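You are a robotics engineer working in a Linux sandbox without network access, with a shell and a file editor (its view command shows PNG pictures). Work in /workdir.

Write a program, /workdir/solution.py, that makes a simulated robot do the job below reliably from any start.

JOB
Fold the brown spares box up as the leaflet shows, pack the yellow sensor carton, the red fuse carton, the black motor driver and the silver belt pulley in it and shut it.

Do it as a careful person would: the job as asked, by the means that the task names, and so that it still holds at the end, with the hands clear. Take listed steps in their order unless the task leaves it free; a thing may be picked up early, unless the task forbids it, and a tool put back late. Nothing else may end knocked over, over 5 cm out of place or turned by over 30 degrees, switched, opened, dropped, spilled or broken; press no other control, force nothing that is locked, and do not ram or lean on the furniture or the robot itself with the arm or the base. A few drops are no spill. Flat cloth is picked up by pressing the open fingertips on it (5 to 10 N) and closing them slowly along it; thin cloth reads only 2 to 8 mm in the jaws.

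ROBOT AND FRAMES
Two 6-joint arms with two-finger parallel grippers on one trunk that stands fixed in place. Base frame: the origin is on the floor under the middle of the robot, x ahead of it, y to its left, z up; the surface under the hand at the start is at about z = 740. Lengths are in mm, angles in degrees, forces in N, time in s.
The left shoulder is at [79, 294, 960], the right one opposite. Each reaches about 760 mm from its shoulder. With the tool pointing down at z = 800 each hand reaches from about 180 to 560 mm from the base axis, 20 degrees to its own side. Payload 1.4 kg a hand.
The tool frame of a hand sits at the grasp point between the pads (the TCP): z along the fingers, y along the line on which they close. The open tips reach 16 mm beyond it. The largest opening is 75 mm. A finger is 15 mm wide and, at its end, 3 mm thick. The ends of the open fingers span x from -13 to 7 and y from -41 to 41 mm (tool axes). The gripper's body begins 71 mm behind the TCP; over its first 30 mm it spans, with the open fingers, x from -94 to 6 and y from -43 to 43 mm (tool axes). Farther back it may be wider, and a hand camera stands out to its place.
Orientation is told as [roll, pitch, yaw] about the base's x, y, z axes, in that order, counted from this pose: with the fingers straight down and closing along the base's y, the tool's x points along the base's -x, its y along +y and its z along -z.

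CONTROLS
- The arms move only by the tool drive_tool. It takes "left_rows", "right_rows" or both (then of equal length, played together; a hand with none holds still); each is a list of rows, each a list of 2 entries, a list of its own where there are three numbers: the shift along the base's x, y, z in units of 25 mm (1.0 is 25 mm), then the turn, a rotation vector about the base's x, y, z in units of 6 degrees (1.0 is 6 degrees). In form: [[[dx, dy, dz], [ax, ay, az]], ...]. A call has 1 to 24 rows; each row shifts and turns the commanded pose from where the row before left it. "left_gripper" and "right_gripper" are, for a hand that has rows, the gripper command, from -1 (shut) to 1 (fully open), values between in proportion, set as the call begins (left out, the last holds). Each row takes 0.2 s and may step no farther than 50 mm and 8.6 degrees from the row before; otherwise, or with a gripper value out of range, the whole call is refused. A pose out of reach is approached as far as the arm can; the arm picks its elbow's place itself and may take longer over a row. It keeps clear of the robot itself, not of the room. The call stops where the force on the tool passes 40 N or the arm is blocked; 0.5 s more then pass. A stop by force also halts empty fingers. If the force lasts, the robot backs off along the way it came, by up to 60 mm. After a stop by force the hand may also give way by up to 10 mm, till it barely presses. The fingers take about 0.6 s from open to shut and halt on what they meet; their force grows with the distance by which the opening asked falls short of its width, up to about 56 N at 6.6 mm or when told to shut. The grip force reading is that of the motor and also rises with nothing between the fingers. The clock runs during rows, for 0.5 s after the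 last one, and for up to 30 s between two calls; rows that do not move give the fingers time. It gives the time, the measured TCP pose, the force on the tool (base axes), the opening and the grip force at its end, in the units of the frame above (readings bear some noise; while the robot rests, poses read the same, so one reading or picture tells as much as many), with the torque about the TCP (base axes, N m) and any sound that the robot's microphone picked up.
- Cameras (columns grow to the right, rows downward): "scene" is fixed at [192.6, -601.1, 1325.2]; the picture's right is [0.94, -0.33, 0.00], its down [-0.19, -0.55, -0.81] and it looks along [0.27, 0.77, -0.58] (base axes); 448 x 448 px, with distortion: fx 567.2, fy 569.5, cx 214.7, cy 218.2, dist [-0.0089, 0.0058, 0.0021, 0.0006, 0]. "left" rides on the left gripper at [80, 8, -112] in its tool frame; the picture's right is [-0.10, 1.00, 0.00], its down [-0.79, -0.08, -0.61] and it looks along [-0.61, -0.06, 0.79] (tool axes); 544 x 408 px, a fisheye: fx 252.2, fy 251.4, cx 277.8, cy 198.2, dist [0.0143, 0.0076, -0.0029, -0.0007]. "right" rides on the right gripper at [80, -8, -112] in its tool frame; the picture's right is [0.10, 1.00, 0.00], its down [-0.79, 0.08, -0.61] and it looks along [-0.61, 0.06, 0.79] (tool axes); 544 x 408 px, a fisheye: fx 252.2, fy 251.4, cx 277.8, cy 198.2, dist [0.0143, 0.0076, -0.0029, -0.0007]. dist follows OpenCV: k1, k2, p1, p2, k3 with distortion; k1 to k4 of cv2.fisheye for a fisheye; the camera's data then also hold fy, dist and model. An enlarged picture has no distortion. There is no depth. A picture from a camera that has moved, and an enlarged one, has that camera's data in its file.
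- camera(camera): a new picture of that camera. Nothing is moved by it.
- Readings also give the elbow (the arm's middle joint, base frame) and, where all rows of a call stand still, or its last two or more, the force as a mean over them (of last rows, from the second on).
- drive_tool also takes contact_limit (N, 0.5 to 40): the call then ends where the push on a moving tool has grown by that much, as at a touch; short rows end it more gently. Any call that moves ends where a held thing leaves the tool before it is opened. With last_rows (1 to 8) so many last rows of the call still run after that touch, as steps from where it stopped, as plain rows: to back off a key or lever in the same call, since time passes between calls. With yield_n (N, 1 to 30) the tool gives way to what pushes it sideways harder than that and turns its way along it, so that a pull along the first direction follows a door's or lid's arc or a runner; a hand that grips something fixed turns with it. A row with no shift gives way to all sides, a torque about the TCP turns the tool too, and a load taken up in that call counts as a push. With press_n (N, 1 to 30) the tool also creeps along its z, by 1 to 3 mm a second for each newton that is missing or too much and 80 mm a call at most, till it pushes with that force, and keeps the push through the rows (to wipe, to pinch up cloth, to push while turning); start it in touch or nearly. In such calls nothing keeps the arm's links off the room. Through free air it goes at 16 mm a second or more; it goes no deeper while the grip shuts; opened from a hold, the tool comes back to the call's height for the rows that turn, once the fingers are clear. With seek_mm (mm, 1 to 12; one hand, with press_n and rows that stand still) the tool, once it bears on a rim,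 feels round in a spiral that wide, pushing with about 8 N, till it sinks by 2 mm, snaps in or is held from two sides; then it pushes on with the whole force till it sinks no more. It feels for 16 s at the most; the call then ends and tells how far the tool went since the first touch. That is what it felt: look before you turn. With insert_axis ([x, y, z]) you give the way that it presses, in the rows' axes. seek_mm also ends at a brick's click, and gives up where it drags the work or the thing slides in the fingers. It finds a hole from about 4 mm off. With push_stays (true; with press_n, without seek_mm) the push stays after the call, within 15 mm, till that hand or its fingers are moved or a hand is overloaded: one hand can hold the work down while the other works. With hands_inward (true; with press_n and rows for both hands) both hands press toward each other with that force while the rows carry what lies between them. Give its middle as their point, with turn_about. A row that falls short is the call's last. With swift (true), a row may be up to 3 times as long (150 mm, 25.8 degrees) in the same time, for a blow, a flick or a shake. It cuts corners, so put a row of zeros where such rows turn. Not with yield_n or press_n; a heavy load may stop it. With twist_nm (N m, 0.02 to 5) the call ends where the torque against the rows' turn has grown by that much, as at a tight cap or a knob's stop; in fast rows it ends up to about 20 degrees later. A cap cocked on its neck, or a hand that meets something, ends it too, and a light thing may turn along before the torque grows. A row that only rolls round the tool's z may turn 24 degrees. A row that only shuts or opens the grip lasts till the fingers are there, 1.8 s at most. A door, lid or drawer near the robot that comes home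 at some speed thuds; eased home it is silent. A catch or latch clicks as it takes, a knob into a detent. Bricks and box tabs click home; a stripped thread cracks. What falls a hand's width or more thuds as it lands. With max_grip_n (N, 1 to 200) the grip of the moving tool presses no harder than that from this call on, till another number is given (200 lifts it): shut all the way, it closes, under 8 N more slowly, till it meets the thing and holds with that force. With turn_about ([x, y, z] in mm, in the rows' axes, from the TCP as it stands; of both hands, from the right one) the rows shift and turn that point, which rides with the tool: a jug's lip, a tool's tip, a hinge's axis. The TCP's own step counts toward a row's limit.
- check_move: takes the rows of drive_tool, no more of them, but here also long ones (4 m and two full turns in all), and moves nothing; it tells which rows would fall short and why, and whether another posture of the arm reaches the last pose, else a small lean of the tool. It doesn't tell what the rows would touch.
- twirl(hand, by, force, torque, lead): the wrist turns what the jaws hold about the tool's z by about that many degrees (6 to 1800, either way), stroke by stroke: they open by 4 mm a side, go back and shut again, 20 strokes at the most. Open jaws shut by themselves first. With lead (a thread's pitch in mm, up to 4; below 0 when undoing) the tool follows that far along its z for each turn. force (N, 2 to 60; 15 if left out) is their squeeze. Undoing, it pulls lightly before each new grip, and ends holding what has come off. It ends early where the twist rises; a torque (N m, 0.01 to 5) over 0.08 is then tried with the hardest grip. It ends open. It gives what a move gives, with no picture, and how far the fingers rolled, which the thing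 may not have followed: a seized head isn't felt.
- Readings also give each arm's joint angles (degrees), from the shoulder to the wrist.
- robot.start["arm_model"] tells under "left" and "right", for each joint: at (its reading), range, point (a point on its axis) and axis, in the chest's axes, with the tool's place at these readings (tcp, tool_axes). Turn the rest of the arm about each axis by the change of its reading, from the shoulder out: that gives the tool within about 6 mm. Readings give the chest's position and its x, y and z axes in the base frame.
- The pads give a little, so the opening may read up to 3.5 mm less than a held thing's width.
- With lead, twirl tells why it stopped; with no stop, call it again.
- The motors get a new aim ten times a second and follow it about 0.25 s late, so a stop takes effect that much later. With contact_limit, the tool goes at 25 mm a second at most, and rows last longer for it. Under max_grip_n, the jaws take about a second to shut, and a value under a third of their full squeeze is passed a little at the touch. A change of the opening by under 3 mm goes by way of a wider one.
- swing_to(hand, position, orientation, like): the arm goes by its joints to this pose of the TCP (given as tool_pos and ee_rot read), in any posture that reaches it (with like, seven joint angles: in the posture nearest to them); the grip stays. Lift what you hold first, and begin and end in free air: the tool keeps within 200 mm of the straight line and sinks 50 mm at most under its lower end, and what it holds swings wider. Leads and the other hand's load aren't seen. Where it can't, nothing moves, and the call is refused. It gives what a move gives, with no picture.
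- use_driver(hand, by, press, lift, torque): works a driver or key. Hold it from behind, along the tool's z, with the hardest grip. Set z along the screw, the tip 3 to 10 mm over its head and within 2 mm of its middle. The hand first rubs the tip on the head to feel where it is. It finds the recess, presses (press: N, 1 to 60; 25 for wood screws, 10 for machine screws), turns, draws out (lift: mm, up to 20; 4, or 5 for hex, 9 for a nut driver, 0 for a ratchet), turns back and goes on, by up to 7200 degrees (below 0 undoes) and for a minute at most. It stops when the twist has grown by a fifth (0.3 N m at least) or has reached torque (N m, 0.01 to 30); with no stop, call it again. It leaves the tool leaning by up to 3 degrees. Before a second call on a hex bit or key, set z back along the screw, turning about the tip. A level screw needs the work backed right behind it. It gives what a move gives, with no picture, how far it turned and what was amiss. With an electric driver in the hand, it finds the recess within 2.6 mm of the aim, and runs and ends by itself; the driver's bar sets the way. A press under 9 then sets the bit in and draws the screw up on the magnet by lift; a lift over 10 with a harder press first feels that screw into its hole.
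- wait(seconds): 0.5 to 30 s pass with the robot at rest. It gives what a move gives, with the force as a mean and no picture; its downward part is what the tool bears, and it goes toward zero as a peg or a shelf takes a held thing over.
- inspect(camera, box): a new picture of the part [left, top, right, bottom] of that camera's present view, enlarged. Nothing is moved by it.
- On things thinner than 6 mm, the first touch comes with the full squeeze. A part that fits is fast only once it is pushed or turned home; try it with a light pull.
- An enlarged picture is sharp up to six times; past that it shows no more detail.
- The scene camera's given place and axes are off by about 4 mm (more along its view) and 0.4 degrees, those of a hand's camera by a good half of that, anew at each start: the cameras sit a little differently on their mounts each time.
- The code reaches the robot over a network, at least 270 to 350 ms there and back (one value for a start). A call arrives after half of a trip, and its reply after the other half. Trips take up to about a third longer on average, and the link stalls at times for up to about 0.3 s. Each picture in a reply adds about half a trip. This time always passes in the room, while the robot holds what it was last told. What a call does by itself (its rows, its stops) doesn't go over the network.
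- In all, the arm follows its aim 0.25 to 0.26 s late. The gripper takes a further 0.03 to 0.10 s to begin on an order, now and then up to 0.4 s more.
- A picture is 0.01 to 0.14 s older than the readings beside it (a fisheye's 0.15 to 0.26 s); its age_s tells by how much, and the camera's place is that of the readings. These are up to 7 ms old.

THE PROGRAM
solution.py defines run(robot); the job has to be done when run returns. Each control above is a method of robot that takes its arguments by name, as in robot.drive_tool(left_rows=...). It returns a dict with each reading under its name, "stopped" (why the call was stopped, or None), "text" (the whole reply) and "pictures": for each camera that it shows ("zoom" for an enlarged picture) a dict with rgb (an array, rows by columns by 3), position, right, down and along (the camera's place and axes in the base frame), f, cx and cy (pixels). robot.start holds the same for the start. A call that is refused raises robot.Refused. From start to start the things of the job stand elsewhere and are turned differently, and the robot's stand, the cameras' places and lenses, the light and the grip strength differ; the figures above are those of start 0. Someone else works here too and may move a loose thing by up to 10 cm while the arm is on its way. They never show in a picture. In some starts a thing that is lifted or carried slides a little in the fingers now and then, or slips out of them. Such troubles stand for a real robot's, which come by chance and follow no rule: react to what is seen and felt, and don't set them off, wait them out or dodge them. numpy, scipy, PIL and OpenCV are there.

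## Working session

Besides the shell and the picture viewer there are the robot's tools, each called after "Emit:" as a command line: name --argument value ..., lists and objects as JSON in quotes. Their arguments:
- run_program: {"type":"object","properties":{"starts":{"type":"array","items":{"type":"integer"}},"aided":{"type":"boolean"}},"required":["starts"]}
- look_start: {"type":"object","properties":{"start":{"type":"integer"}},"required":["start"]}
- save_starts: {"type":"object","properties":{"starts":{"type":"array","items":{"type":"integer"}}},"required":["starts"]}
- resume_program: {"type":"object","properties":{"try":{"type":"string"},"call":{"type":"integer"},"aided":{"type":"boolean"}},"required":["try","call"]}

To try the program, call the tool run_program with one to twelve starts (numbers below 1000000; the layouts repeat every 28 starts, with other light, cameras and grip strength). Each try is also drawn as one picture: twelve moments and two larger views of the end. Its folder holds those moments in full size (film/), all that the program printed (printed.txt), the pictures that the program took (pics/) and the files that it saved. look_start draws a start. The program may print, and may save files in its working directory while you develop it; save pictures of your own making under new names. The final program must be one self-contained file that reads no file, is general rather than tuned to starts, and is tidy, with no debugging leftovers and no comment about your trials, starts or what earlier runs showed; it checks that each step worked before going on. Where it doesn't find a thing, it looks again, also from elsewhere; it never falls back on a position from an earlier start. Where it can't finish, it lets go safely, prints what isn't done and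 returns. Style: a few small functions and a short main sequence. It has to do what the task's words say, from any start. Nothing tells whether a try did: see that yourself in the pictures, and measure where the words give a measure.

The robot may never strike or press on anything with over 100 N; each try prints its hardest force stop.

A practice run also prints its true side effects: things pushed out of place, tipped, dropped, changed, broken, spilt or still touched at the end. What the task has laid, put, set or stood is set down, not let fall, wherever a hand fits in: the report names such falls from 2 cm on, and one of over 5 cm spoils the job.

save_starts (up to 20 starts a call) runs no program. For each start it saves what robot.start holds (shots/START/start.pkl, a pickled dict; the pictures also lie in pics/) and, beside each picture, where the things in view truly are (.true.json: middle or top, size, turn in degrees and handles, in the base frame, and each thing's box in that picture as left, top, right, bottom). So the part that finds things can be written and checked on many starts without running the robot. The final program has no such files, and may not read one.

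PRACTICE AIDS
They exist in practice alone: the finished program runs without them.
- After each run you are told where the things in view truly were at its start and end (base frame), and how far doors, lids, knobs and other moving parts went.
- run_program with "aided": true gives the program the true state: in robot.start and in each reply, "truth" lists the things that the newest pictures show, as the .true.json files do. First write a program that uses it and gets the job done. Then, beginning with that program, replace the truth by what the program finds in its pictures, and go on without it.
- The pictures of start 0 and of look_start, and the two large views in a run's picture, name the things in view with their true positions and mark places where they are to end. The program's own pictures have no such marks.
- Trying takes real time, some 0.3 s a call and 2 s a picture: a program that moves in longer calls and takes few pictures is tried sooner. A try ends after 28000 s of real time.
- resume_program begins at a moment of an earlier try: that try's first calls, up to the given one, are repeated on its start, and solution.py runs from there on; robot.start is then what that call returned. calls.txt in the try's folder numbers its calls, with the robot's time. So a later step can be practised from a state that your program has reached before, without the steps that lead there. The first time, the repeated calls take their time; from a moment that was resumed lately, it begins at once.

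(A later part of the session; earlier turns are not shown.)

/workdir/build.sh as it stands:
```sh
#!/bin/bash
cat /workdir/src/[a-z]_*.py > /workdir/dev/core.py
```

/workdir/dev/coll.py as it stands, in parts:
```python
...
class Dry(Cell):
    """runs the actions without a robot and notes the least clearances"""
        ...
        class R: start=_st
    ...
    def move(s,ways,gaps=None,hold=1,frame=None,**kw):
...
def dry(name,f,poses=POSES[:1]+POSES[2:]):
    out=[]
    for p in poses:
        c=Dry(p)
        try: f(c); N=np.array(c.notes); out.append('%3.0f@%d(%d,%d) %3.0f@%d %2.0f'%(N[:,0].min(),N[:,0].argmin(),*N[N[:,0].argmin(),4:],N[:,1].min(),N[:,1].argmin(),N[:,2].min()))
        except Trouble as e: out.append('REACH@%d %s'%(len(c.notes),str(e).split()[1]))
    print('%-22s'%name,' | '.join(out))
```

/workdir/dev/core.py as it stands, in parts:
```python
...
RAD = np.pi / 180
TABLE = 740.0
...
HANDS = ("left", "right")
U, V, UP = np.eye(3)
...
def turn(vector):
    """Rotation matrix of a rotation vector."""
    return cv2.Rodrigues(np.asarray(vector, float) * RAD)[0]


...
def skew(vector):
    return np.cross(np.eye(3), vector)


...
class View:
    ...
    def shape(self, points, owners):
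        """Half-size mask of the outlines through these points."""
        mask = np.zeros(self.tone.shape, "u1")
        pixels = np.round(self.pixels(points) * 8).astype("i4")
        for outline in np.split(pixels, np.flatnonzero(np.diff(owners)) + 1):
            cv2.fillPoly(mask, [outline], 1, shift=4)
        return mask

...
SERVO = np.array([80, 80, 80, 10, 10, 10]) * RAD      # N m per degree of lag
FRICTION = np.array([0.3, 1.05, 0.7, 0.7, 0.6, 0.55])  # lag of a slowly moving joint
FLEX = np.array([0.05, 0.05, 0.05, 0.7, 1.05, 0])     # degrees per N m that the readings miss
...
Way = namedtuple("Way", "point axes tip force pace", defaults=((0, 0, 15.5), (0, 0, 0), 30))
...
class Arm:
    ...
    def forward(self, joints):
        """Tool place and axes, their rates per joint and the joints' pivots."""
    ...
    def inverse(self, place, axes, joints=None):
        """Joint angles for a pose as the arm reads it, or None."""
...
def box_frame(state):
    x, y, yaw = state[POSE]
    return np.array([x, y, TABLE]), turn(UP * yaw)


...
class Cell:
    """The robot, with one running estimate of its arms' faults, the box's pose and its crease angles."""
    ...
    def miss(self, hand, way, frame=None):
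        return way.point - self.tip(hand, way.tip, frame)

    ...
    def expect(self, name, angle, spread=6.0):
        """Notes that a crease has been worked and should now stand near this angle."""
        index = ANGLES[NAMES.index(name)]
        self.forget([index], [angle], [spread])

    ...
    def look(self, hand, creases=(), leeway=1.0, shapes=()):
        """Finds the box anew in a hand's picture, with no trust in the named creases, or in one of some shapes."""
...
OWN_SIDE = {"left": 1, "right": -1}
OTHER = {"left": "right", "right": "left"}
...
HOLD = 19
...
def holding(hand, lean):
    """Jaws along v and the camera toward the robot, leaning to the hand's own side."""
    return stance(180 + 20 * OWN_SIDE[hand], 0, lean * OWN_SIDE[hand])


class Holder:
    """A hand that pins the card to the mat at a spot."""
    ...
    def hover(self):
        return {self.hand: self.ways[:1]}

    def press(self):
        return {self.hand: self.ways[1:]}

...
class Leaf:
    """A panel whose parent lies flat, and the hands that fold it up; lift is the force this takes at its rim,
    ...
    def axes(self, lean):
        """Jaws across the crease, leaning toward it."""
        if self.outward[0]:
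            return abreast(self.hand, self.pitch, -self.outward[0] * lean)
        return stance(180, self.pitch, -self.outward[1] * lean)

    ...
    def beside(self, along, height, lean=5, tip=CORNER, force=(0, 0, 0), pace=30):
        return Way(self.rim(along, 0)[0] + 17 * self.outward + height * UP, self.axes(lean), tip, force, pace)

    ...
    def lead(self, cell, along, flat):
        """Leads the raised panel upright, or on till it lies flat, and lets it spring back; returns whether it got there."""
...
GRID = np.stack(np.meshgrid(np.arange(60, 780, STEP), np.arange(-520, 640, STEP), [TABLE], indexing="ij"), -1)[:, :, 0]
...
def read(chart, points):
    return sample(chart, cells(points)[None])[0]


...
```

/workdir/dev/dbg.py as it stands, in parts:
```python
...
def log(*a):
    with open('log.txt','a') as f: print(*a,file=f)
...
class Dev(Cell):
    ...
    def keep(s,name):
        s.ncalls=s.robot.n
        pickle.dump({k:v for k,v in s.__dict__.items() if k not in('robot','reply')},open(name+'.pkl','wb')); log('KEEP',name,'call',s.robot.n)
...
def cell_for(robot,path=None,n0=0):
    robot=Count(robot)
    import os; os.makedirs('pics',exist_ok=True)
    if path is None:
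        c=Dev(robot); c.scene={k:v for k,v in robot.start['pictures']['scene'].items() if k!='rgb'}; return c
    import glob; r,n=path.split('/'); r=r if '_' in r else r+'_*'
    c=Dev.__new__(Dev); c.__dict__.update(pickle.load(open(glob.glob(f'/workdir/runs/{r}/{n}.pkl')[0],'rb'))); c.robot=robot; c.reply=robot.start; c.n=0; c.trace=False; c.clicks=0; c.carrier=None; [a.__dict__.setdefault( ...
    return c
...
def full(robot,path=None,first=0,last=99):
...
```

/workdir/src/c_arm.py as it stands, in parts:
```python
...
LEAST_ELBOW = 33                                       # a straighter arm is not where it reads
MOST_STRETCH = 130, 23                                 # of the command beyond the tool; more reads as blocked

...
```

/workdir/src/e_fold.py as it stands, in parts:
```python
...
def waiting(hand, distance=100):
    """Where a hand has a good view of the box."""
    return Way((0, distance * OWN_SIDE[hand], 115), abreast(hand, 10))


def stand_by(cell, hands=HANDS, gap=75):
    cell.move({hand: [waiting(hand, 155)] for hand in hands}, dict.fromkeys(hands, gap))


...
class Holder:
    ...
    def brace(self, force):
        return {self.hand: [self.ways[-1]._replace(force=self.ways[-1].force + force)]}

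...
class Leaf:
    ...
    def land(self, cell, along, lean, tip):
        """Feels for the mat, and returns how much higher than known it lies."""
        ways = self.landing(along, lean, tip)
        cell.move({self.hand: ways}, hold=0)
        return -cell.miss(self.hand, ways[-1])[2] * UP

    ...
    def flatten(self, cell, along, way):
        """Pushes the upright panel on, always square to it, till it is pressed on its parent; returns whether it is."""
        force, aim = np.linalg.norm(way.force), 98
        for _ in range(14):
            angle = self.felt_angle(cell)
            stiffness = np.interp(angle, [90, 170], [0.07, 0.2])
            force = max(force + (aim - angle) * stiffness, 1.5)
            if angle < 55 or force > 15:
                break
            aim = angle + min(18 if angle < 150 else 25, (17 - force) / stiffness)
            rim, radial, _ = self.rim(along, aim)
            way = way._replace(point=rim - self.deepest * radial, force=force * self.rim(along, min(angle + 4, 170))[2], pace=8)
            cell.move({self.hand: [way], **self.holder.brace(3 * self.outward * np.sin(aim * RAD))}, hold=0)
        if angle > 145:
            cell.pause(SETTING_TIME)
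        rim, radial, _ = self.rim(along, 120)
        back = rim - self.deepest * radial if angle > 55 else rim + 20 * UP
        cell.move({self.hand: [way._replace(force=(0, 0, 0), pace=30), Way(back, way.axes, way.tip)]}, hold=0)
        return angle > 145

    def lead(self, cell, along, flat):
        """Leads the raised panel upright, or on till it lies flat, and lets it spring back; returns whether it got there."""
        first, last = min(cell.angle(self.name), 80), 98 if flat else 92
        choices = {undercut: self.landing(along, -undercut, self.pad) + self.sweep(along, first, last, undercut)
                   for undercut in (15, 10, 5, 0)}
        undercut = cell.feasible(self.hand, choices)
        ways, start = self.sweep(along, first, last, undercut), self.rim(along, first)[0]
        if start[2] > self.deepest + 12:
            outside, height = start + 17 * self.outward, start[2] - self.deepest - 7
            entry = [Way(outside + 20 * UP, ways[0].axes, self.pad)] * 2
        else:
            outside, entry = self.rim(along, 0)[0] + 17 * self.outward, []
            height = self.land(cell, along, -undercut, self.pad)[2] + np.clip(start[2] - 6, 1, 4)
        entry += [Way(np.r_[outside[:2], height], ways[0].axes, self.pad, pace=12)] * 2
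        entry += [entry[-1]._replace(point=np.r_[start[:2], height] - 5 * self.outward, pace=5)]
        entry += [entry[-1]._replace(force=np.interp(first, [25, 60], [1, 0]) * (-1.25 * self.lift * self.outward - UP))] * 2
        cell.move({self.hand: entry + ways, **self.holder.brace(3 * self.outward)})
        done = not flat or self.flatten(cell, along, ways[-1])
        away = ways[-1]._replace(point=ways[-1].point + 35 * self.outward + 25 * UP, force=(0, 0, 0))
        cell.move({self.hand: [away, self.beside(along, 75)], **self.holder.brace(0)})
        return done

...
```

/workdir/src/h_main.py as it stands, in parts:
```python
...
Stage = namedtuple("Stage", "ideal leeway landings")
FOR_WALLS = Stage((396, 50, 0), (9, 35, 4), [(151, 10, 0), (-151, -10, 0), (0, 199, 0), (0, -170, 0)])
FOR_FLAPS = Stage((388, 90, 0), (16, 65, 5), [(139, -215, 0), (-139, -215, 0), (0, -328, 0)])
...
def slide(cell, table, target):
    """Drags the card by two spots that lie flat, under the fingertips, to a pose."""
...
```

```bash
cd /workdir; cat > tmp/t12.py <<'E'
import sys; sys.path.insert(0,'dev')
from coll import *
def show(name,hand,pose,pitch,lean,ang=140):
    c=Dry(pose); l=Leaf(name,hand,None,50.5,pitch=pitch); a=c.arms[hand]; o,F=box_frame(c.state)
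    rim,rad,_=l.rim(20*OWN_SIDE[hand],ang); R=F@l.axes(lean); p=o+F@(rim-15*rad)-R@l.pad; q=a.inverse(p,R); J=a.forward(q)[2]; out=[]
    for d in (0,10,20,30,40):
        f=F@l.rim(0,ang+d)[2]; tq=J.T@np.r_[f/RAD,np.cross(R@l.pad,f)]/1000; s=tq*(1/SERVO+FLEX); mm,dg=np.linalg.norm((J@s).reshape(2,3),axis=1)
        fm=min(125/mm,20.5/dg,24); out.append('%4.1fN %4.1f'%(fm,fm*np.cos(d*RAD)))
    print(name,pitch,lean,q.round(),' | '.join(out))
for pitch,lean in((33,-15),(33,-5),(33,5),(20,-15),(20,0)): show('far side','left',(396,50,0),pitch,lean)
show('near side','right',(396,50,0),33,-15); show('near side','right',(396,50,0),33,-5)
def both(c):
    for sign in (1,-1):
        hand = "left" if sign > 0 else "right"; own, holder = OWN_SIDE[hand], OTHER[hand]
        holder = Holder(holder, -44 if sign > 0 else 33, -26 * own, holding(holder, 29), HOLD); l=Leaf(('far' if sign>0 else 'near')+' side',hand,holder,50.5)
        if sign==S:
            c.move({hand:[l.beside(0,75)],**holder.hover()}); c.move(holder.press()); c.notes.clear()
            for a in (100,130,160):
                rim,rad,n=l.rim(20*own,a); c.move({hand:[Way(rim-15*rad,l.axes(LEAN),l.pad,n*(6 if a<130 else 14))]})
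for S in (1,-1):
    for LEAN in (-15,-5,3): dry('side %d %d'%(S,LEAN),both,[(390,50,0),(404,20,0),(404,80,0)])
def wing(c):
    holder = Holder("left", 52, -168, holding("left", 29), HOLD); l=Leaf('near wing','right',holder,42.8)
    c.move({'right':[l.beside(-205,75)],**holder.hover()}); c.move(holder.press()); c.notes.clear()
    for a in (100,130,170):
        rim,rad,n=l.rim(-225,a); c.move({'right':[Way(rim-15*rad,l.axes(LEAN),l.pad,n*(6 if a<160 else 14))]})
for LEAN in (-15,-5,3): dry('wing %d'%(LEAN),wing,[(376,80,0),(388,50,0),(404,130,0)])
E
python tmp/t12.py
```

```text
far side 33 -15 [ 22.  51.  77.  51.  54. -63.] 12.1N 12.1 | 14.1N 13.9 | 17.4N 16.3 | 22.9N 19.8 | 24.0N 18.4
far side 33 -5 [ 24.  43.  93.  34.  58. -62.] 10.5N 10.5 | 11.9N 11.7 | 14.0N 13.1 | 17.5N 15.1 | 23.5N 18.0
far side 33 5 [ 26.  37. 107.  17.  63. -61.]  9.6N  9.6 | 10.5N 10.3 | 11.9N 11.2 | 14.2N 12.3 | 18.0N 13.8
far side 20 -15 [ 27.  57.  66.  62.  65. -61.] 13.3N 13.3 | 16.0N 15.8 | 20.8N 19.6 | 24.0N 20.8 | 24.0N 18.4
far side 20 0 [ 30.  43.  91.  36.  73. -58.] 10.8N 10.8 | 12.2N 12.0 | 14.5N 13.6 | 18.4N 15.9 | 24.0N 18.4
near side 33 -15 [ 47.  31. 119.  -4.  78. -43.] 24.0N 24.0 | 24.0N 23.6 | 24.0N 22.6 | 21.3N 18.4 | 17.3N 13.2
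near side 33 -5 [ 44.  34. 110.   8.  70. -43.] 22.2N 22.2 | 24.0N 23.6 | 24.0N 22.6 | 24.0N 20.8 | 20.7N 15.9
side 1 -15              39@1(7,19)  40@0 23 |  42@1(7,19)  54@0 18 |  38@1(7,19)  52@0 18
side 1 -5               38@0(7,19)  40@0 37 |  42@0(7,19)  54@0 24 |  37@0(7,19)  52@0 34
side 1 3                42@0(7,19)  40@0 41 |  43@1(6,19)  54@0 29 |  40@0(7,19)  52@0 38
side -1 -15             38@2(13,6)  72@0 52 |  38@2(13,6)  72@0 50 |  37@2(13,6)  87@0 60
side -1 -5              38@2(13,7)  79@0 58 |  38@2(13,7)  94@0 55 |  38@2(13,7)  94@0 67
side -1 3               37@2(13,7)  81@0 59 |  37@2(13,7)  95@0 56 |  37@2(13,7)  95@0 61
wing -15                41@2(13,6)  68@0 25 |  41@2(13,6)  81@0 26 |  41@2(13,6)  96@0 35
wing -5                 43@2(13,6)  79@0 32 |  43@2(13,6)  91@0 33 |  43@2(13,6) 106@0 43
wing 3                  47@2(13,7)  79@0 34 |  47@2(13,7)  92@0 35 |  47@2(13,7) 107@0 44
```

```bash
cd /workdir; python - <<'E'
def sub(p,a,b):
    s=open(p).read(); assert s.count(a)==1,(p,a,s.count(a)); open(p,'w').write(s.replace(a,b))
sub('src/c_arm.py','MOST_STRETCH = 130, 23  ','MOST_STRETCH = 125, 20.5')
p='src/e_fold.py'
sub(p,'''        """Pushes the upright panel on, always square to it, till it is pressed on its parent; returns whether it is."""
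        force, aim = np.linalg.norm(way.force), 98
''','''        """Pushes the upright panel on, step by step as it gives, till it is pressed on its parent; returns whether it is."""
        force, aim = np.linalg.norm(way.force), 98
        way = way._replace(axes=self.axes(-5) if self.outward[0] < 0 else way.axes, pace=8)
''')
sub(p,'''            if angle < 55 or force > 15:
                break
            aim = angle + min(18 if angle < 150 else 25, (17 - force) / stiffness)
            rim, radial, _ = self.rim(along, aim)
            way = way._replace(point=rim - self.deepest * radial, force=force * self.rim(along, min(angle + 4, 170))[2], pace=8)
''','''            if angle < 55 or force > (18 if angle < 155 else 13):
                break
            aim = angle + min(18 if angle < 150 else 25, (20 - force) / stiffness)
            rim, radial, _ = self.rim(along, aim)
            steeper = np.interp(angle, [70, 100, 135, 155], [80, 115, 158, 172])
            way = way._replace(point=rim - self.deepest * radial, force=force * self.rim(along, steeper)[2])
''')
sub(p,'start[2] - self.deepest - 7','start[2] - self.deepest - 4')
p='src/h_main.py'
sub(p,'''    cell.move({hand: [waiting(hand, 155)] for hand in hands}, dict.fromkeys(hands, gap))''' if False else 'FOR_WALLS = Stage((396, 50, 0), (9, 35, 4),','FOR_WALLS = Stage((400, 50, 0), (7, 35, 4),')
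sub('src/e_fold.py','''def stand_by(cell, hands=HANDS, gap=75):
    cell.move({hand: [waiting(hand, 155)] for hand in hands}, dict.fromkeys(hands, gap))
''','''def stand_by(cell):
    """Takes the open hands to either side of the box, as near as is handy for them however it lies."""
    middle = np.clip(box_frame(cell.state)[0], (360, 0, TABLE), (410, 130, TABLE))
    cell.move({hand: [waiting(hand, 155)] for hand in HANDS}, dict.fromkeys(HANDS, 75), frame=(middle, np.eye(3)))
''')
E
./build.sh
cat > solution.py <<'E'
import sys; sys.path.insert(0,'/workdir/dev')
from dbg import *
def run(robot):
    c=cell_for(robot,'068/wall')
    for name in "far side", "near side", "far front ear", "near front ear", "front wall": c.expect(name,90,1)
    class T: room=np.full(GRID.shape[:2],50,'f4')
    stand_by(c); c.look('left',leeway=8); slide(c,T,np.array([386,60,0.])); stand_by(c); c.look('left',leeway=8); c.look('right')
    holder = Holder("left", 52, -168, holding("left", 29), HOLD); s=Leaf("near wing", "right", holder, 42.8); along=-205
    c.move({'right': [s.beside(along, 75)], **holder.hover()}, dict.fromkeys(HANDS, 0)); c.look('left',leeway=3); c.move(holder.press()); c.look('right',leeway=5)
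    c.keep('nw')
    def pry(lean,push,pre):
        log('TRY',lean,push,pre)
        raised, rim = s.land(c, along, lean, s.nail), s.rim(along, 0)[0]
        line = (holder.spot - rim) * [1, 1, 0]; inward = line / -(line @ s.outward)
        ways = [Way(rim + raised - pre*UP, s.axes(lean), s.nail, push * inward - down * UP, 10) for down in (3, 3, 3, 2)]
        c.move({'right': ways, **holder.brace(-0.8 * push * inward)}); ok=False
        if c.miss('right', ways[0]) @ s.outward < 10:
            ways = []
            for angle in range(0, 17, 4):
                rim, _, normal = s.rim(along, angle)
                force = turn(np.cross(s.outward, UP) * angle) @ inward * push + s.lift * min(angle / 13, 1) * normal
                ways.append(Way(rim + raised, s.axes(lean), s.nail, force))
            c.move({'right': ways}); ok=c.miss('right', ways[-1]) @ s.outward < 10
        c.move({'right': [s.beside(along, 32)], **holder.brace(0)})
        log('RESULT',lean,push,pre,ok); return ok
    for lean in (-12,-4,4):
        for push in (5,6.5,8.2):
            if pry(lean,push,3): break
E
```

```text
(no output)
```

Emit:
resume_program --try "068_start10" --call 141 --aided true

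```text
start 10: the program crashed; ended at 395 s after 14 calls; force stops 1, the hardest at 50 N; side effects: spares box lid is still touched; picture: runs/089_start10/film.png
truly, at the start (base frame, mm): brown spares box middle [367.0, 24.0, 741.0], turned 157.0 degrees; yellow sensor carton middle [565.0, 170.0, 750.0], turned 21.0 degrees; brown spares box inside top [367.0, 22.0, 743.0], turned 157.0 degrees; red fuse carton middle [617.0, 71.0, 750.0], turned 158.0 degrees; black motor driver middle [631.0, -19.0, 749.0], turned -92.0 degrees; silver belt pulley middle [624.0, -140.0, 750.0], turned -59.0 degrees; yellow plug middle [303.0, -431.0, 746.0], turned -90.0 degrees; yellow plug middle [303.0, -471.0, 746.0], turned -90.0 degrees; yellow plug middle [303.0, -391.0, 746.0], turned -90.0 degrees; yellow plug middle [303.0, -511.0, 746.0], turned -90.0 degrees; brown spares box right front ear middle [307.0, 161.0, 741.0], turned to -0.0 degrees (shut 90.0, open 0.0); brown spares box right side middle [267.0, 67.0, 741.0], turned to -0.0 degrees (shut 90.0, open 0.0); yellow lead middle [460.0, -432.0, 743.0]; yellow lead middle [460.0, -472.0, 743.0]; brown spares box front wall middle [408.0, 118.0, 741.0], turned to -0.0 degrees (shut 90.0, open 0.0); brown spares box wall top middle [419.0, 144.0, 741.0], turned to -0.0 degrees (shut 90.0, open 0.0)
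truly, at the end (base frame, mm): brown spares box middle [388.0, 47.0, 742.0], turned -179.0 degrees; yellow sensor carton middle [582.0, 172.0, 750.0], turned 14.0 degrees; brown spares box inside top [388.0, 46.0, 743.0], turned -179.0 degrees; red fuse carton middle [617.0, 71.0, 750.0], turned 158.0 degrees; black motor driver middle [631.0, -19.0, 749.0], turned -92.0 degrees; silver belt pulley middle [624.0, -140.0, 750.0], turned -59.0 degrees; brown spares box right lid wing middle [293.0, -157.0, 742.0], turned to 0.2 degrees (shut 90.0, open 0.0); brown spares box lid middle [391.0, -152.0, 741.0], turned to 0.0 degrees (shut 90.0, open 0.0); brown spares box left lid wing middle [490.0, -153.0, 742.0], turned to 0.3 degrees (shut 90.0, open 0.0); brown spares box back wall middle [390.0, -55.0, 742.0], turned to -0.1 degrees (shut 90.0, open 0.0); brown spares box left back ear middle [445.0, -32.0, 766.0], turned to 74.7 degrees (shut 90.0, open 0.0); brown spares box right back ear middle [332.0, -30.0, 769.0], turned to 84.1 degrees (shut 90.0, open 0.0); brown spares box lid flap middle [393.0, -244.0, 742.0], turned to 0.2 degrees (shut 90.0, open 0.0); brown spares box left side middle [471.0, 49.0, 767.0], turned to 91.9 degrees (shut 90.0, open 0.0); brown spares box right side middle [303.0, 46.0, 767.0], turned to 86.0 degrees (shut 90.0, open 0.0); yellow plug middle [303.0, -391.0, 746.0], turned -90.0 degrees
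truly, parts that move: brown spares box right front ear turns from 90 (shut) to 0 (open) degrees: -0 at the start, -0 to 83.4 on the way, 82.6 at the end; brown spares box right side turns from 90 (shut) to 0 (open) degrees: -0 at the start, -0 to 86 on the way, 86 at the end; brown spares box front wall turns from 90 (shut) to 0 (open) degrees: -0 at the start, -0 to 39.9 on the way, 35.5 at the end; brown spares box wall top turns from 90 (shut) to 0 (open) degrees: -0 at the start, -0 to 9.8 on the way, 8.9 at the end; brown spares box back wall turns from 90 (shut) to 0 (open) degrees: 0.1 at the start, -0.1 to 0.1 on the way, -0.1 at the end; brown spares box right back ear turns from 90 (shut) to 0 (open) degrees: 84.9 at the start, 84.1 to 84.9 on the way, 84.1 at the end; brown spares box left back ear turns from 90 (shut) to 0 (open) degrees: 77.9 at the start, 74.7 to 77.9 on the way, 74.7 at the end; brown spares box inner wall turns from 90 (shut) to 0 (open) degrees: 1.3 at the start, 0.7 to 1.3 on the way, 0.7 at the end
Traceback (most recent call last):
  File "solution.py", line 28, in run
    if pry(lean,push,3): break
       ~~~^^^^^^^^^^^^^
  File "solution.py", line 16, in pry
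    c.move({'right': ways, **holder.brace(-0.8 * push * inward)}); ok=False
    ~~~~~~^^^^^^^^^^^^^^^^^^^^^^^^^^^^^^^^^^^^^^^^^^^^^^^^^^^^^^^
  File "/workdir/dev/dbg.py", line 32, in move
    try: Cell.move(s,ways,gaps,hold,frame,**kw)
         ~~~~~~~~~^^^^^^^^^^^^^^^^^^^^^^^^^^^^^
  File "/workdir/dev/core.py", line 507, in move
    paths, hold = self.drive(paths, gaps, hold, options), 0
                  ~~~~~~~~~~^^^^^^^^^^^^^^^^^^^^^^^^^^^^
  File "/workdir/dev/dbg.py", line 40, in drive
    try: r=Cell.drive(s,paths,*a)
           ~~~~~~~~~~^^^^^^^^^^^^
  File "/workdir/dev/core.py", line 536, in drive
    raise Trouble(stopped)
core.Trouble: stopped in row 4 (right hand): the force on the tool passed its limit at 50 N (the readings are from after the stop); the commanded pose is now the measured one
```

```bash
cd /workdir; ./lg 089_start10 | sed -E 's/t[0-9]+\|/|/g; s/ b0\.[89]//g; s/t[0-9]+ //g; s/l\(52,-168,3\)e\([-0-9,]*\)//g; s/TRY/\nTRY/g'
```

```text
/workdir/runs/089_start10
l(0,155,115)e(-1,0,1) r(0,-155,115)e(0,2,-1) (415,-7,742,6,0) WT=9 FW=36 yel(582,172,750,14,0) red(617,71,750,158,0) bla(631,-19,749,-92,0) sil(624,-140,750,-59,0)| L1 l 123 (408,5,6) FW=90 FFE=90|l(405,40,3)e(-7,0,-5) b0.7 r(439,-283,3)e(-3,-1,-3)|l(386,95,3)e(-14,9,-4) b0.7 r(386,-230,3)e(-9,6,-1) b0.7 (388,48,741,1,0)|l(386,95,75)e(0,0,-3) r(386,-230,75)e(-1,2,0)|l(0,155,115)e(-1,1,-3) r(0,-155,115)e(1,1,3)| L2 l 102 (382,78,2)| L3 r 142 (384,45,2)|r(-139,-205,75)e(0,0,0) l(52,-168,75)e(-5,-1,3)| L4 l 141 (377,43,1)|| L5 r 178 (382,43,1)|KEEP nw call 153|
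TRY -12 5 3|r(-139,-205,0)e(-8,-3,0) b1.0|TROUBLE stopped in row 4 (right hand): the force on the tool passed its limit at 50 N (the readings are from after the stop); the commanded pose is now the measured one []|
```

```bash
cd /workdir; cat > tmp/t13.py <<'E'
import sys; sys.path.insert(0,'dev')
from coll import *
def show(name,hand,length,along,pose,pitch=33):
  out=[]
  for lean in (4,-15):
    c=Dry(pose); l=Leaf(name,hand,None,length,pitch=pitch); a=c.arms[hand]; o,F=box_frame(c.state)
    rim=l.rim(along,0)[0]+17*l.outward; R=F@l.axes(lean); tip=l.nail if lean>0 else l.pad; p=o+F@rim-R@tip; q=a.inverse(p,R); J=a.forward(q)[2]
    Jt=J[:3]-skew(R@tip)@J[3:]*RAD
    C=Jt@np.diag(1/SERVO+FLEX)@Jt.T/RAD/1000
    Fz=np.abs(np.linalg.inv(J.T)[:3]*(FRICTION*SERVO)*1000*RAD).sum(1)
    out.append('elb %3.0f Kzz %.2f fric %s'%(q[2],np.linalg.inv(C)[2,2],Fz.round()))
  print(name,pose,pitch,' | '.join(out))
for pose in (382,43,0),(400,50,0),(400,85,0),(410,130,0),(415,170,0),(400,85,15),(400,85,30): show('near wing','right',42.8,-205,pose)
for pitch in (15,0): show('near wing','right',42.8,-205,(400,85,0),pitch)
for pose in (385,50,0),(400,50,0),(400,85,0): show('near side','right',50.5,0,pose)
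show('far side','left',50.5,0,(400,85,0)); show('flap','right',41.2,0,(388,47,0),15); show('flap','right',41.2,0,(410,130,0),15);show('front wall','left',105.3,0,(400,85,0),15)
E
python tmp/t13.py; tail -3 runs/089_start10/stretch.txt | cut -c1-120
```

```text
near wing (382, 43, 0) 33 elb 153 Kzz 2.11 fric [9. 5. 9.] | elb 166 Kzz 4.48 fric [ 9.  6. 13.]
near wing (400, 50, 0) 33 elb 149 Kzz 1.73 fric [9. 4. 8.] | elb 162 Kzz 3.43 fric [ 9.  6. 11.]
near wing (400, 85, 0) 33 elb 146 Kzz 1.60 fric [9. 5. 8.] | elb 159 Kzz 2.87 fric [ 8.  6. 10.]
near wing (410, 130, 0) 33 elb 139 Kzz 1.26 fric [8. 6. 7.] | elb 151 Kzz 2.02 fric [7. 7. 9.]
near wing (415, 170, 0) 33 elb 133 Kzz 1.03 fric [8. 6. 6.] | elb 143 Kzz 1.54 fric [7. 7. 7.]
near wing (400, 85, 15) 33 elb 127 Kzz 0.85 fric [9. 3. 6.] | elb 143 Kzz 1.41 fric [9. 4. 7.]
near wing (400, 85, 30) 33 elb 102 Kzz 0.51 fric [10.  3.  4.] | elb 119 Kzz 0.70 fric [9. 2. 5.]
near wing (400, 85, 0) 15 elb 135 Kzz 1.11 fric [8. 6. 6.] | elb 147 Kzz 1.73 fric [7. 7. 8.]
near wing (400, 85, 0) 0 elb 123 Kzz 0.78 fric [7. 7. 5.] | elb 134 Kzz 1.02 fric [6. 8. 6.]
near side (385, 50, 0) 33 elb 125 Kzz 0.85 fric [6. 8. 6.] | elb 132 Kzz 1.10 fric [5. 8. 6.]
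near side (400, 50, 0) 33 elb 122 Kzz 0.80 fric [7. 8. 5.] | elb 130 Kzz 1.05 fric [5. 8. 6.]
near side (400, 85, 0) 33 elb 114 Kzz 0.67 fric [6. 8. 5.] | elb 122 Kzz 0.85 fric [5. 8. 5.]
t393 r 18 3.8 (0,3,0,0,1,0) (28,6,168,-21,66,-57) (-6,-5,24) 12 
t395 l 120 19.2 (1,7,2,10,3,-3) (41,59,72,20,77,65) (2,0,3) 3 stopped in row 4 (right hand): the force on the tool passe
t395 r 66 12.2 (-1,4,-5,-9,3,-4) (25,7,166,-18,62,-58) (-1,-4,9) 6 stopped in row 4 (right hand): the force on the tool Traceback (most recent call last):
  File "/workdir/tmp/t13.py", line 16, in <module>
    show('far side','left',50.5,0,(400,85,0)); show('flap','right',41.2,0,(388,47,0),15); show('flap','right',41.2,0,(410,130,0),15);show('front wall','left',105.3,0,(400,85,0),15)
    ~~~~^^^^^^^^^^^^^^^^^^^^^^^^^^^^^^^^^^^^^
  File "/workdir/tmp/t13.py", line 7, in show
    rim=l.rim(along,0)[0]+17*l.outward; R=F@l.axes(lean); tip=l.nail if lean>0 else l.pad; p=o+F@rim-R@tip; q=a.inverse(p,R); J=a.forward(q)[2]
                                                                                                                                ~~~~~~~~~^^^
  File "/workdir/dev/core.py", line 282, in forward
    for axis, pivot, angle in zip(self.axes, self.pivots, joints - self.zero):
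                                                          ~~~~~~~^~~~~~~~~~~
TypeError: unsupported operand type(s) for -: 'NoneType' and 'float'
```

```bash
cd /workdir; awk '{t=substr($1,2)+0} (t>=312&&t<=330)' runs/088_start30/log.txt | cut -c1-150; grep -n "" runs/088_start30/calls.txt | sed -n '156,161p' | cut -c1-400; ls runs/088_start30/pics | head -400 | tr '\n' ' ' | cut -c1-600; ls runs/088_start30/pics | wc -l
```

```text
t314 r(-124,0,31)e(-6,-5,-10) b0.9 NS=28
t317 r(-152,0,75)e(0,1,-2) l(33,26,3)e(3,-3,1) b0.9 NS=9
t319 
t322 r(-152,-20,0)e(-5,-3,-1) g40 b0.9 
t327 l(423,87,14)e(0,-1,1) 
t328 r(267,19,20)e(0,0,0) g40 
t330 (396,47,741,3,0)
156:156 308.1 s drive_tool
157:157 310.8 s drive_tool
158:158 314.1 s drive_tool
159:159 316.6 s drive_tool
160:160 316.9 s camera
161:161 318.6 s drive_tool
000_left.json 000_left.png 000_right.json 000_right.png 000_scene.json 000_scene.png 003_left.json 003_left.png 004_right.json 004_right.png 007_left.json 007_left.png 008_right.json 008_right.png 011_left.json 011_left.png 012_right.json 012_right.png 015_right.json 015_right.png 017_right.json 017_right.png 029_right.json 029_right.png 032_right.json 032_right.png 034_right.json 034_right.png 046_right.json 046_right.png 049_right.json 049_right.png 051_right.json 051_right.png 063_right.json 063_right.png 066_left.json 066_left.png 068_left.json 068_left.png 080_left.json 080_left.png 082_l
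403
```

```bash
cd /workdir; cat > tmp/t14.py <<'E'
import sys; sys.path.insert(0,'dev')
from coll import *
U_=[]
_f=Cell.feasible
def feas(s,h,ch):
    k=_f(s,h,ch); U_.append(k); return k
Dry.feasible=feas
def leafrun(c,l,pry_at,along):
    c.move({l.hand:[l.beside(pry_at,75)],**l.holder.hover()}); c.move(l.holder.press()); l.pry(c,pry_at,l.push); c.expect(l.name,12); l.lead(c,along,True)
P=[(392,60,0),(402,100,0),(414,60,0),(414,145,0)]
for pitch,spot,lean in((33,(52,-168),29),(20,(52,-168),29),(15,(52,-168),29),(15,(62,-150),29),(12,(62,-150),33)):
    U_.clear(); dry('nw %d %s'%(pitch,spot[1]),lambda c: leafrun(c,Leaf('near wing','right',Holder('left',*spot,holding('left',lean),HOLD),42.8,pitch=pitch),-205,-225),P); print(U_)
U_.clear(); dry('fw',lambda c: leafrun(c,Leaf('far wing','right',Holder('left',-40,-182,holding('left',29),HOLD),42.8),-205,-225),P); print(U_)
U_.clear(); dry('flap',lambda c: leafrun(c,Leaf("flap", "right", Holder("left", -10, -175, holding("left", 25), HOLD), 41.2, 4.6, 9.4, 15),0,0),P); print(U_)
U_.clear(); dry('fs',lambda c: leafrun(c,Leaf("far side", "left", Holder("right", -44, -26, holding("right", 29), HOLD), 50.5),0,20),[(391,50,0),(403,50,0),(403,10,0),(403,95,0)]); print(U_)
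E
python tmp/t14.py
```

```text
nw 33 -168              29@4(13,6)  26@6 10 |  29@4(13,6)  36@6 16 |  29@4(13,6)  49@6 15 |  29@4(13,6)  48@6 24
[15, 15, 15, 15]
nw 20 -168               8@4(13,6)  29@6 16 |   8@4(13,6)  39@6 23 |   8@4(13,6)  50@6 20 |   8@4(13,6)  51@6 33
[15, 15, 15, 15]
nw 15 -168               4@4(13,6)  31@6 19 |   4@4(13,6)  41@6 27 |   4@4(13,6)  52@6 23 |   4@4(13,6)  54@6 37
[15, 15, 15, 15]
nw 15 -150              15@4(13,6)  31@6 19 |  15@4(13,6)  41@6 27 |  15@4(13,6)  52@6 23 |  15@4(13,6)  54@6 37
[15, 15, 15, 15]
nw 12 -150              15@4(13,6)  33@6 21 |  15@4(13,6)  43@6 30 |  15@4(13,6)  54@6 25 |  15@4(13,6)  55@6 38
[15, 15, 15, 15]
fw                      30@4(21,7)  42@14  9 |  27@3(21,7)  50@14 15 |  30@4(21,7)  63@14  9 |  24@4(21,7)  59@14 18
[15, 10, 10, 5]
flap                    27@4(21,9)  75@10 39 |  23@4(21,9)  84@11 39 |  27@4(21,9)  96@9 39 |  20@4(21,9)  95@5 39
[15, 15, 15, 15]
fs                      26@4(7,19)  38@13 24 |  26@4(7,19)  50@13 16 |  25@4(7,19)  48@13 11 |  31@4(7,19)  52@13 22
[5, 5, 0, 5]
```

```bash
cd /workdir && ls && wc -l src/*.py && cat build.sh && cat solution.py
```

```text
bak
build.sh
dev
lg
lq
mont.py
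pics
runs
shots
sm
solution.py
src
start0
tmp
  127 src/a_geometry.py
  113 src/b_camera.py
  146 src/c_arm.py
  279 src/d_cell.py
  396 src/e_fold.py
  326 src/f_parts.py
  115 src/g_lid.py
  171 src/h_main.py
 1673 total
#!/bin/bash
cat /workdir/src/[a-z]_*.py > /workdir/dev/core.py
import sys; sys.path.insert(0,'/workdir/dev')
from dbg import *
def run(robot):
    c=cell_for(robot,'068/wall')
    for name in "far side", "near side", "far front ear", "near front ear", "front wall": c.expect(name,90,1)
    class T: room=np.full(GRID.shape[:2],50,'f4')
    stand_by(c); c.look('left',leeway=8); slide(c,T,np.array([386,60,0.])); stand_by(c); c.look('left',leeway=8); c.look('right')
    holder = Holder("left", 52, -168, holding("left", 29), HOLD); s=Leaf("near wing", "right", holder, 42.8); along=-205
    c.move({'right': [s.beside(along, 75)], **holder.hover()}, dict.fromkeys(HANDS, 0)); c.look('left',leeway=3); c.move(holder.press()); c.look('right',leeway=5)
    c.keep('nw')
    def pry(lean,push,pre):
        log('TRY',lean,push,pre)
        raised, rim = s.land(c, along, lean, s.nail), s.rim(along, 0)[0]
        line = (holder.spot - rim) * [1, 1, 0]; inward = line / -(line @ s.outward)
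        ways = [Way(rim + raised - pre*UP, s.axes(lean), s.nail, push * inward - down * UP, 10) for down in (3, 3, 3, 2)]
        c.move({'right': ways, **holder.brace(-0.8 * push * inward)}); ok=False
        if c.miss('right', ways[0]) @ s.outward < 10:
            ways = []
            for angle in range(0, 17, 4):
                rim, _, normal = s.rim(along, angle)
                force = turn(np.cross(s.outward, UP) * angle) @ inward * push + s.lift * min(angle / 13, 1) * normal
                ways.append(Way(rim + raised, s.axes(lean), s.nail, force))
            c.move({'right': ways}); ok=c.miss('right', ways[-1]) @ s.outward < 10
        c.move({'right': [s.beside(along, 32)], **holder.brace(0)})
        log('RESULT',lean,push,pre,ok); return ok
    for lean in (-12,-4,4):
        for push in (5,6.5,8.2):
            if pry(lean,push,3): break
```

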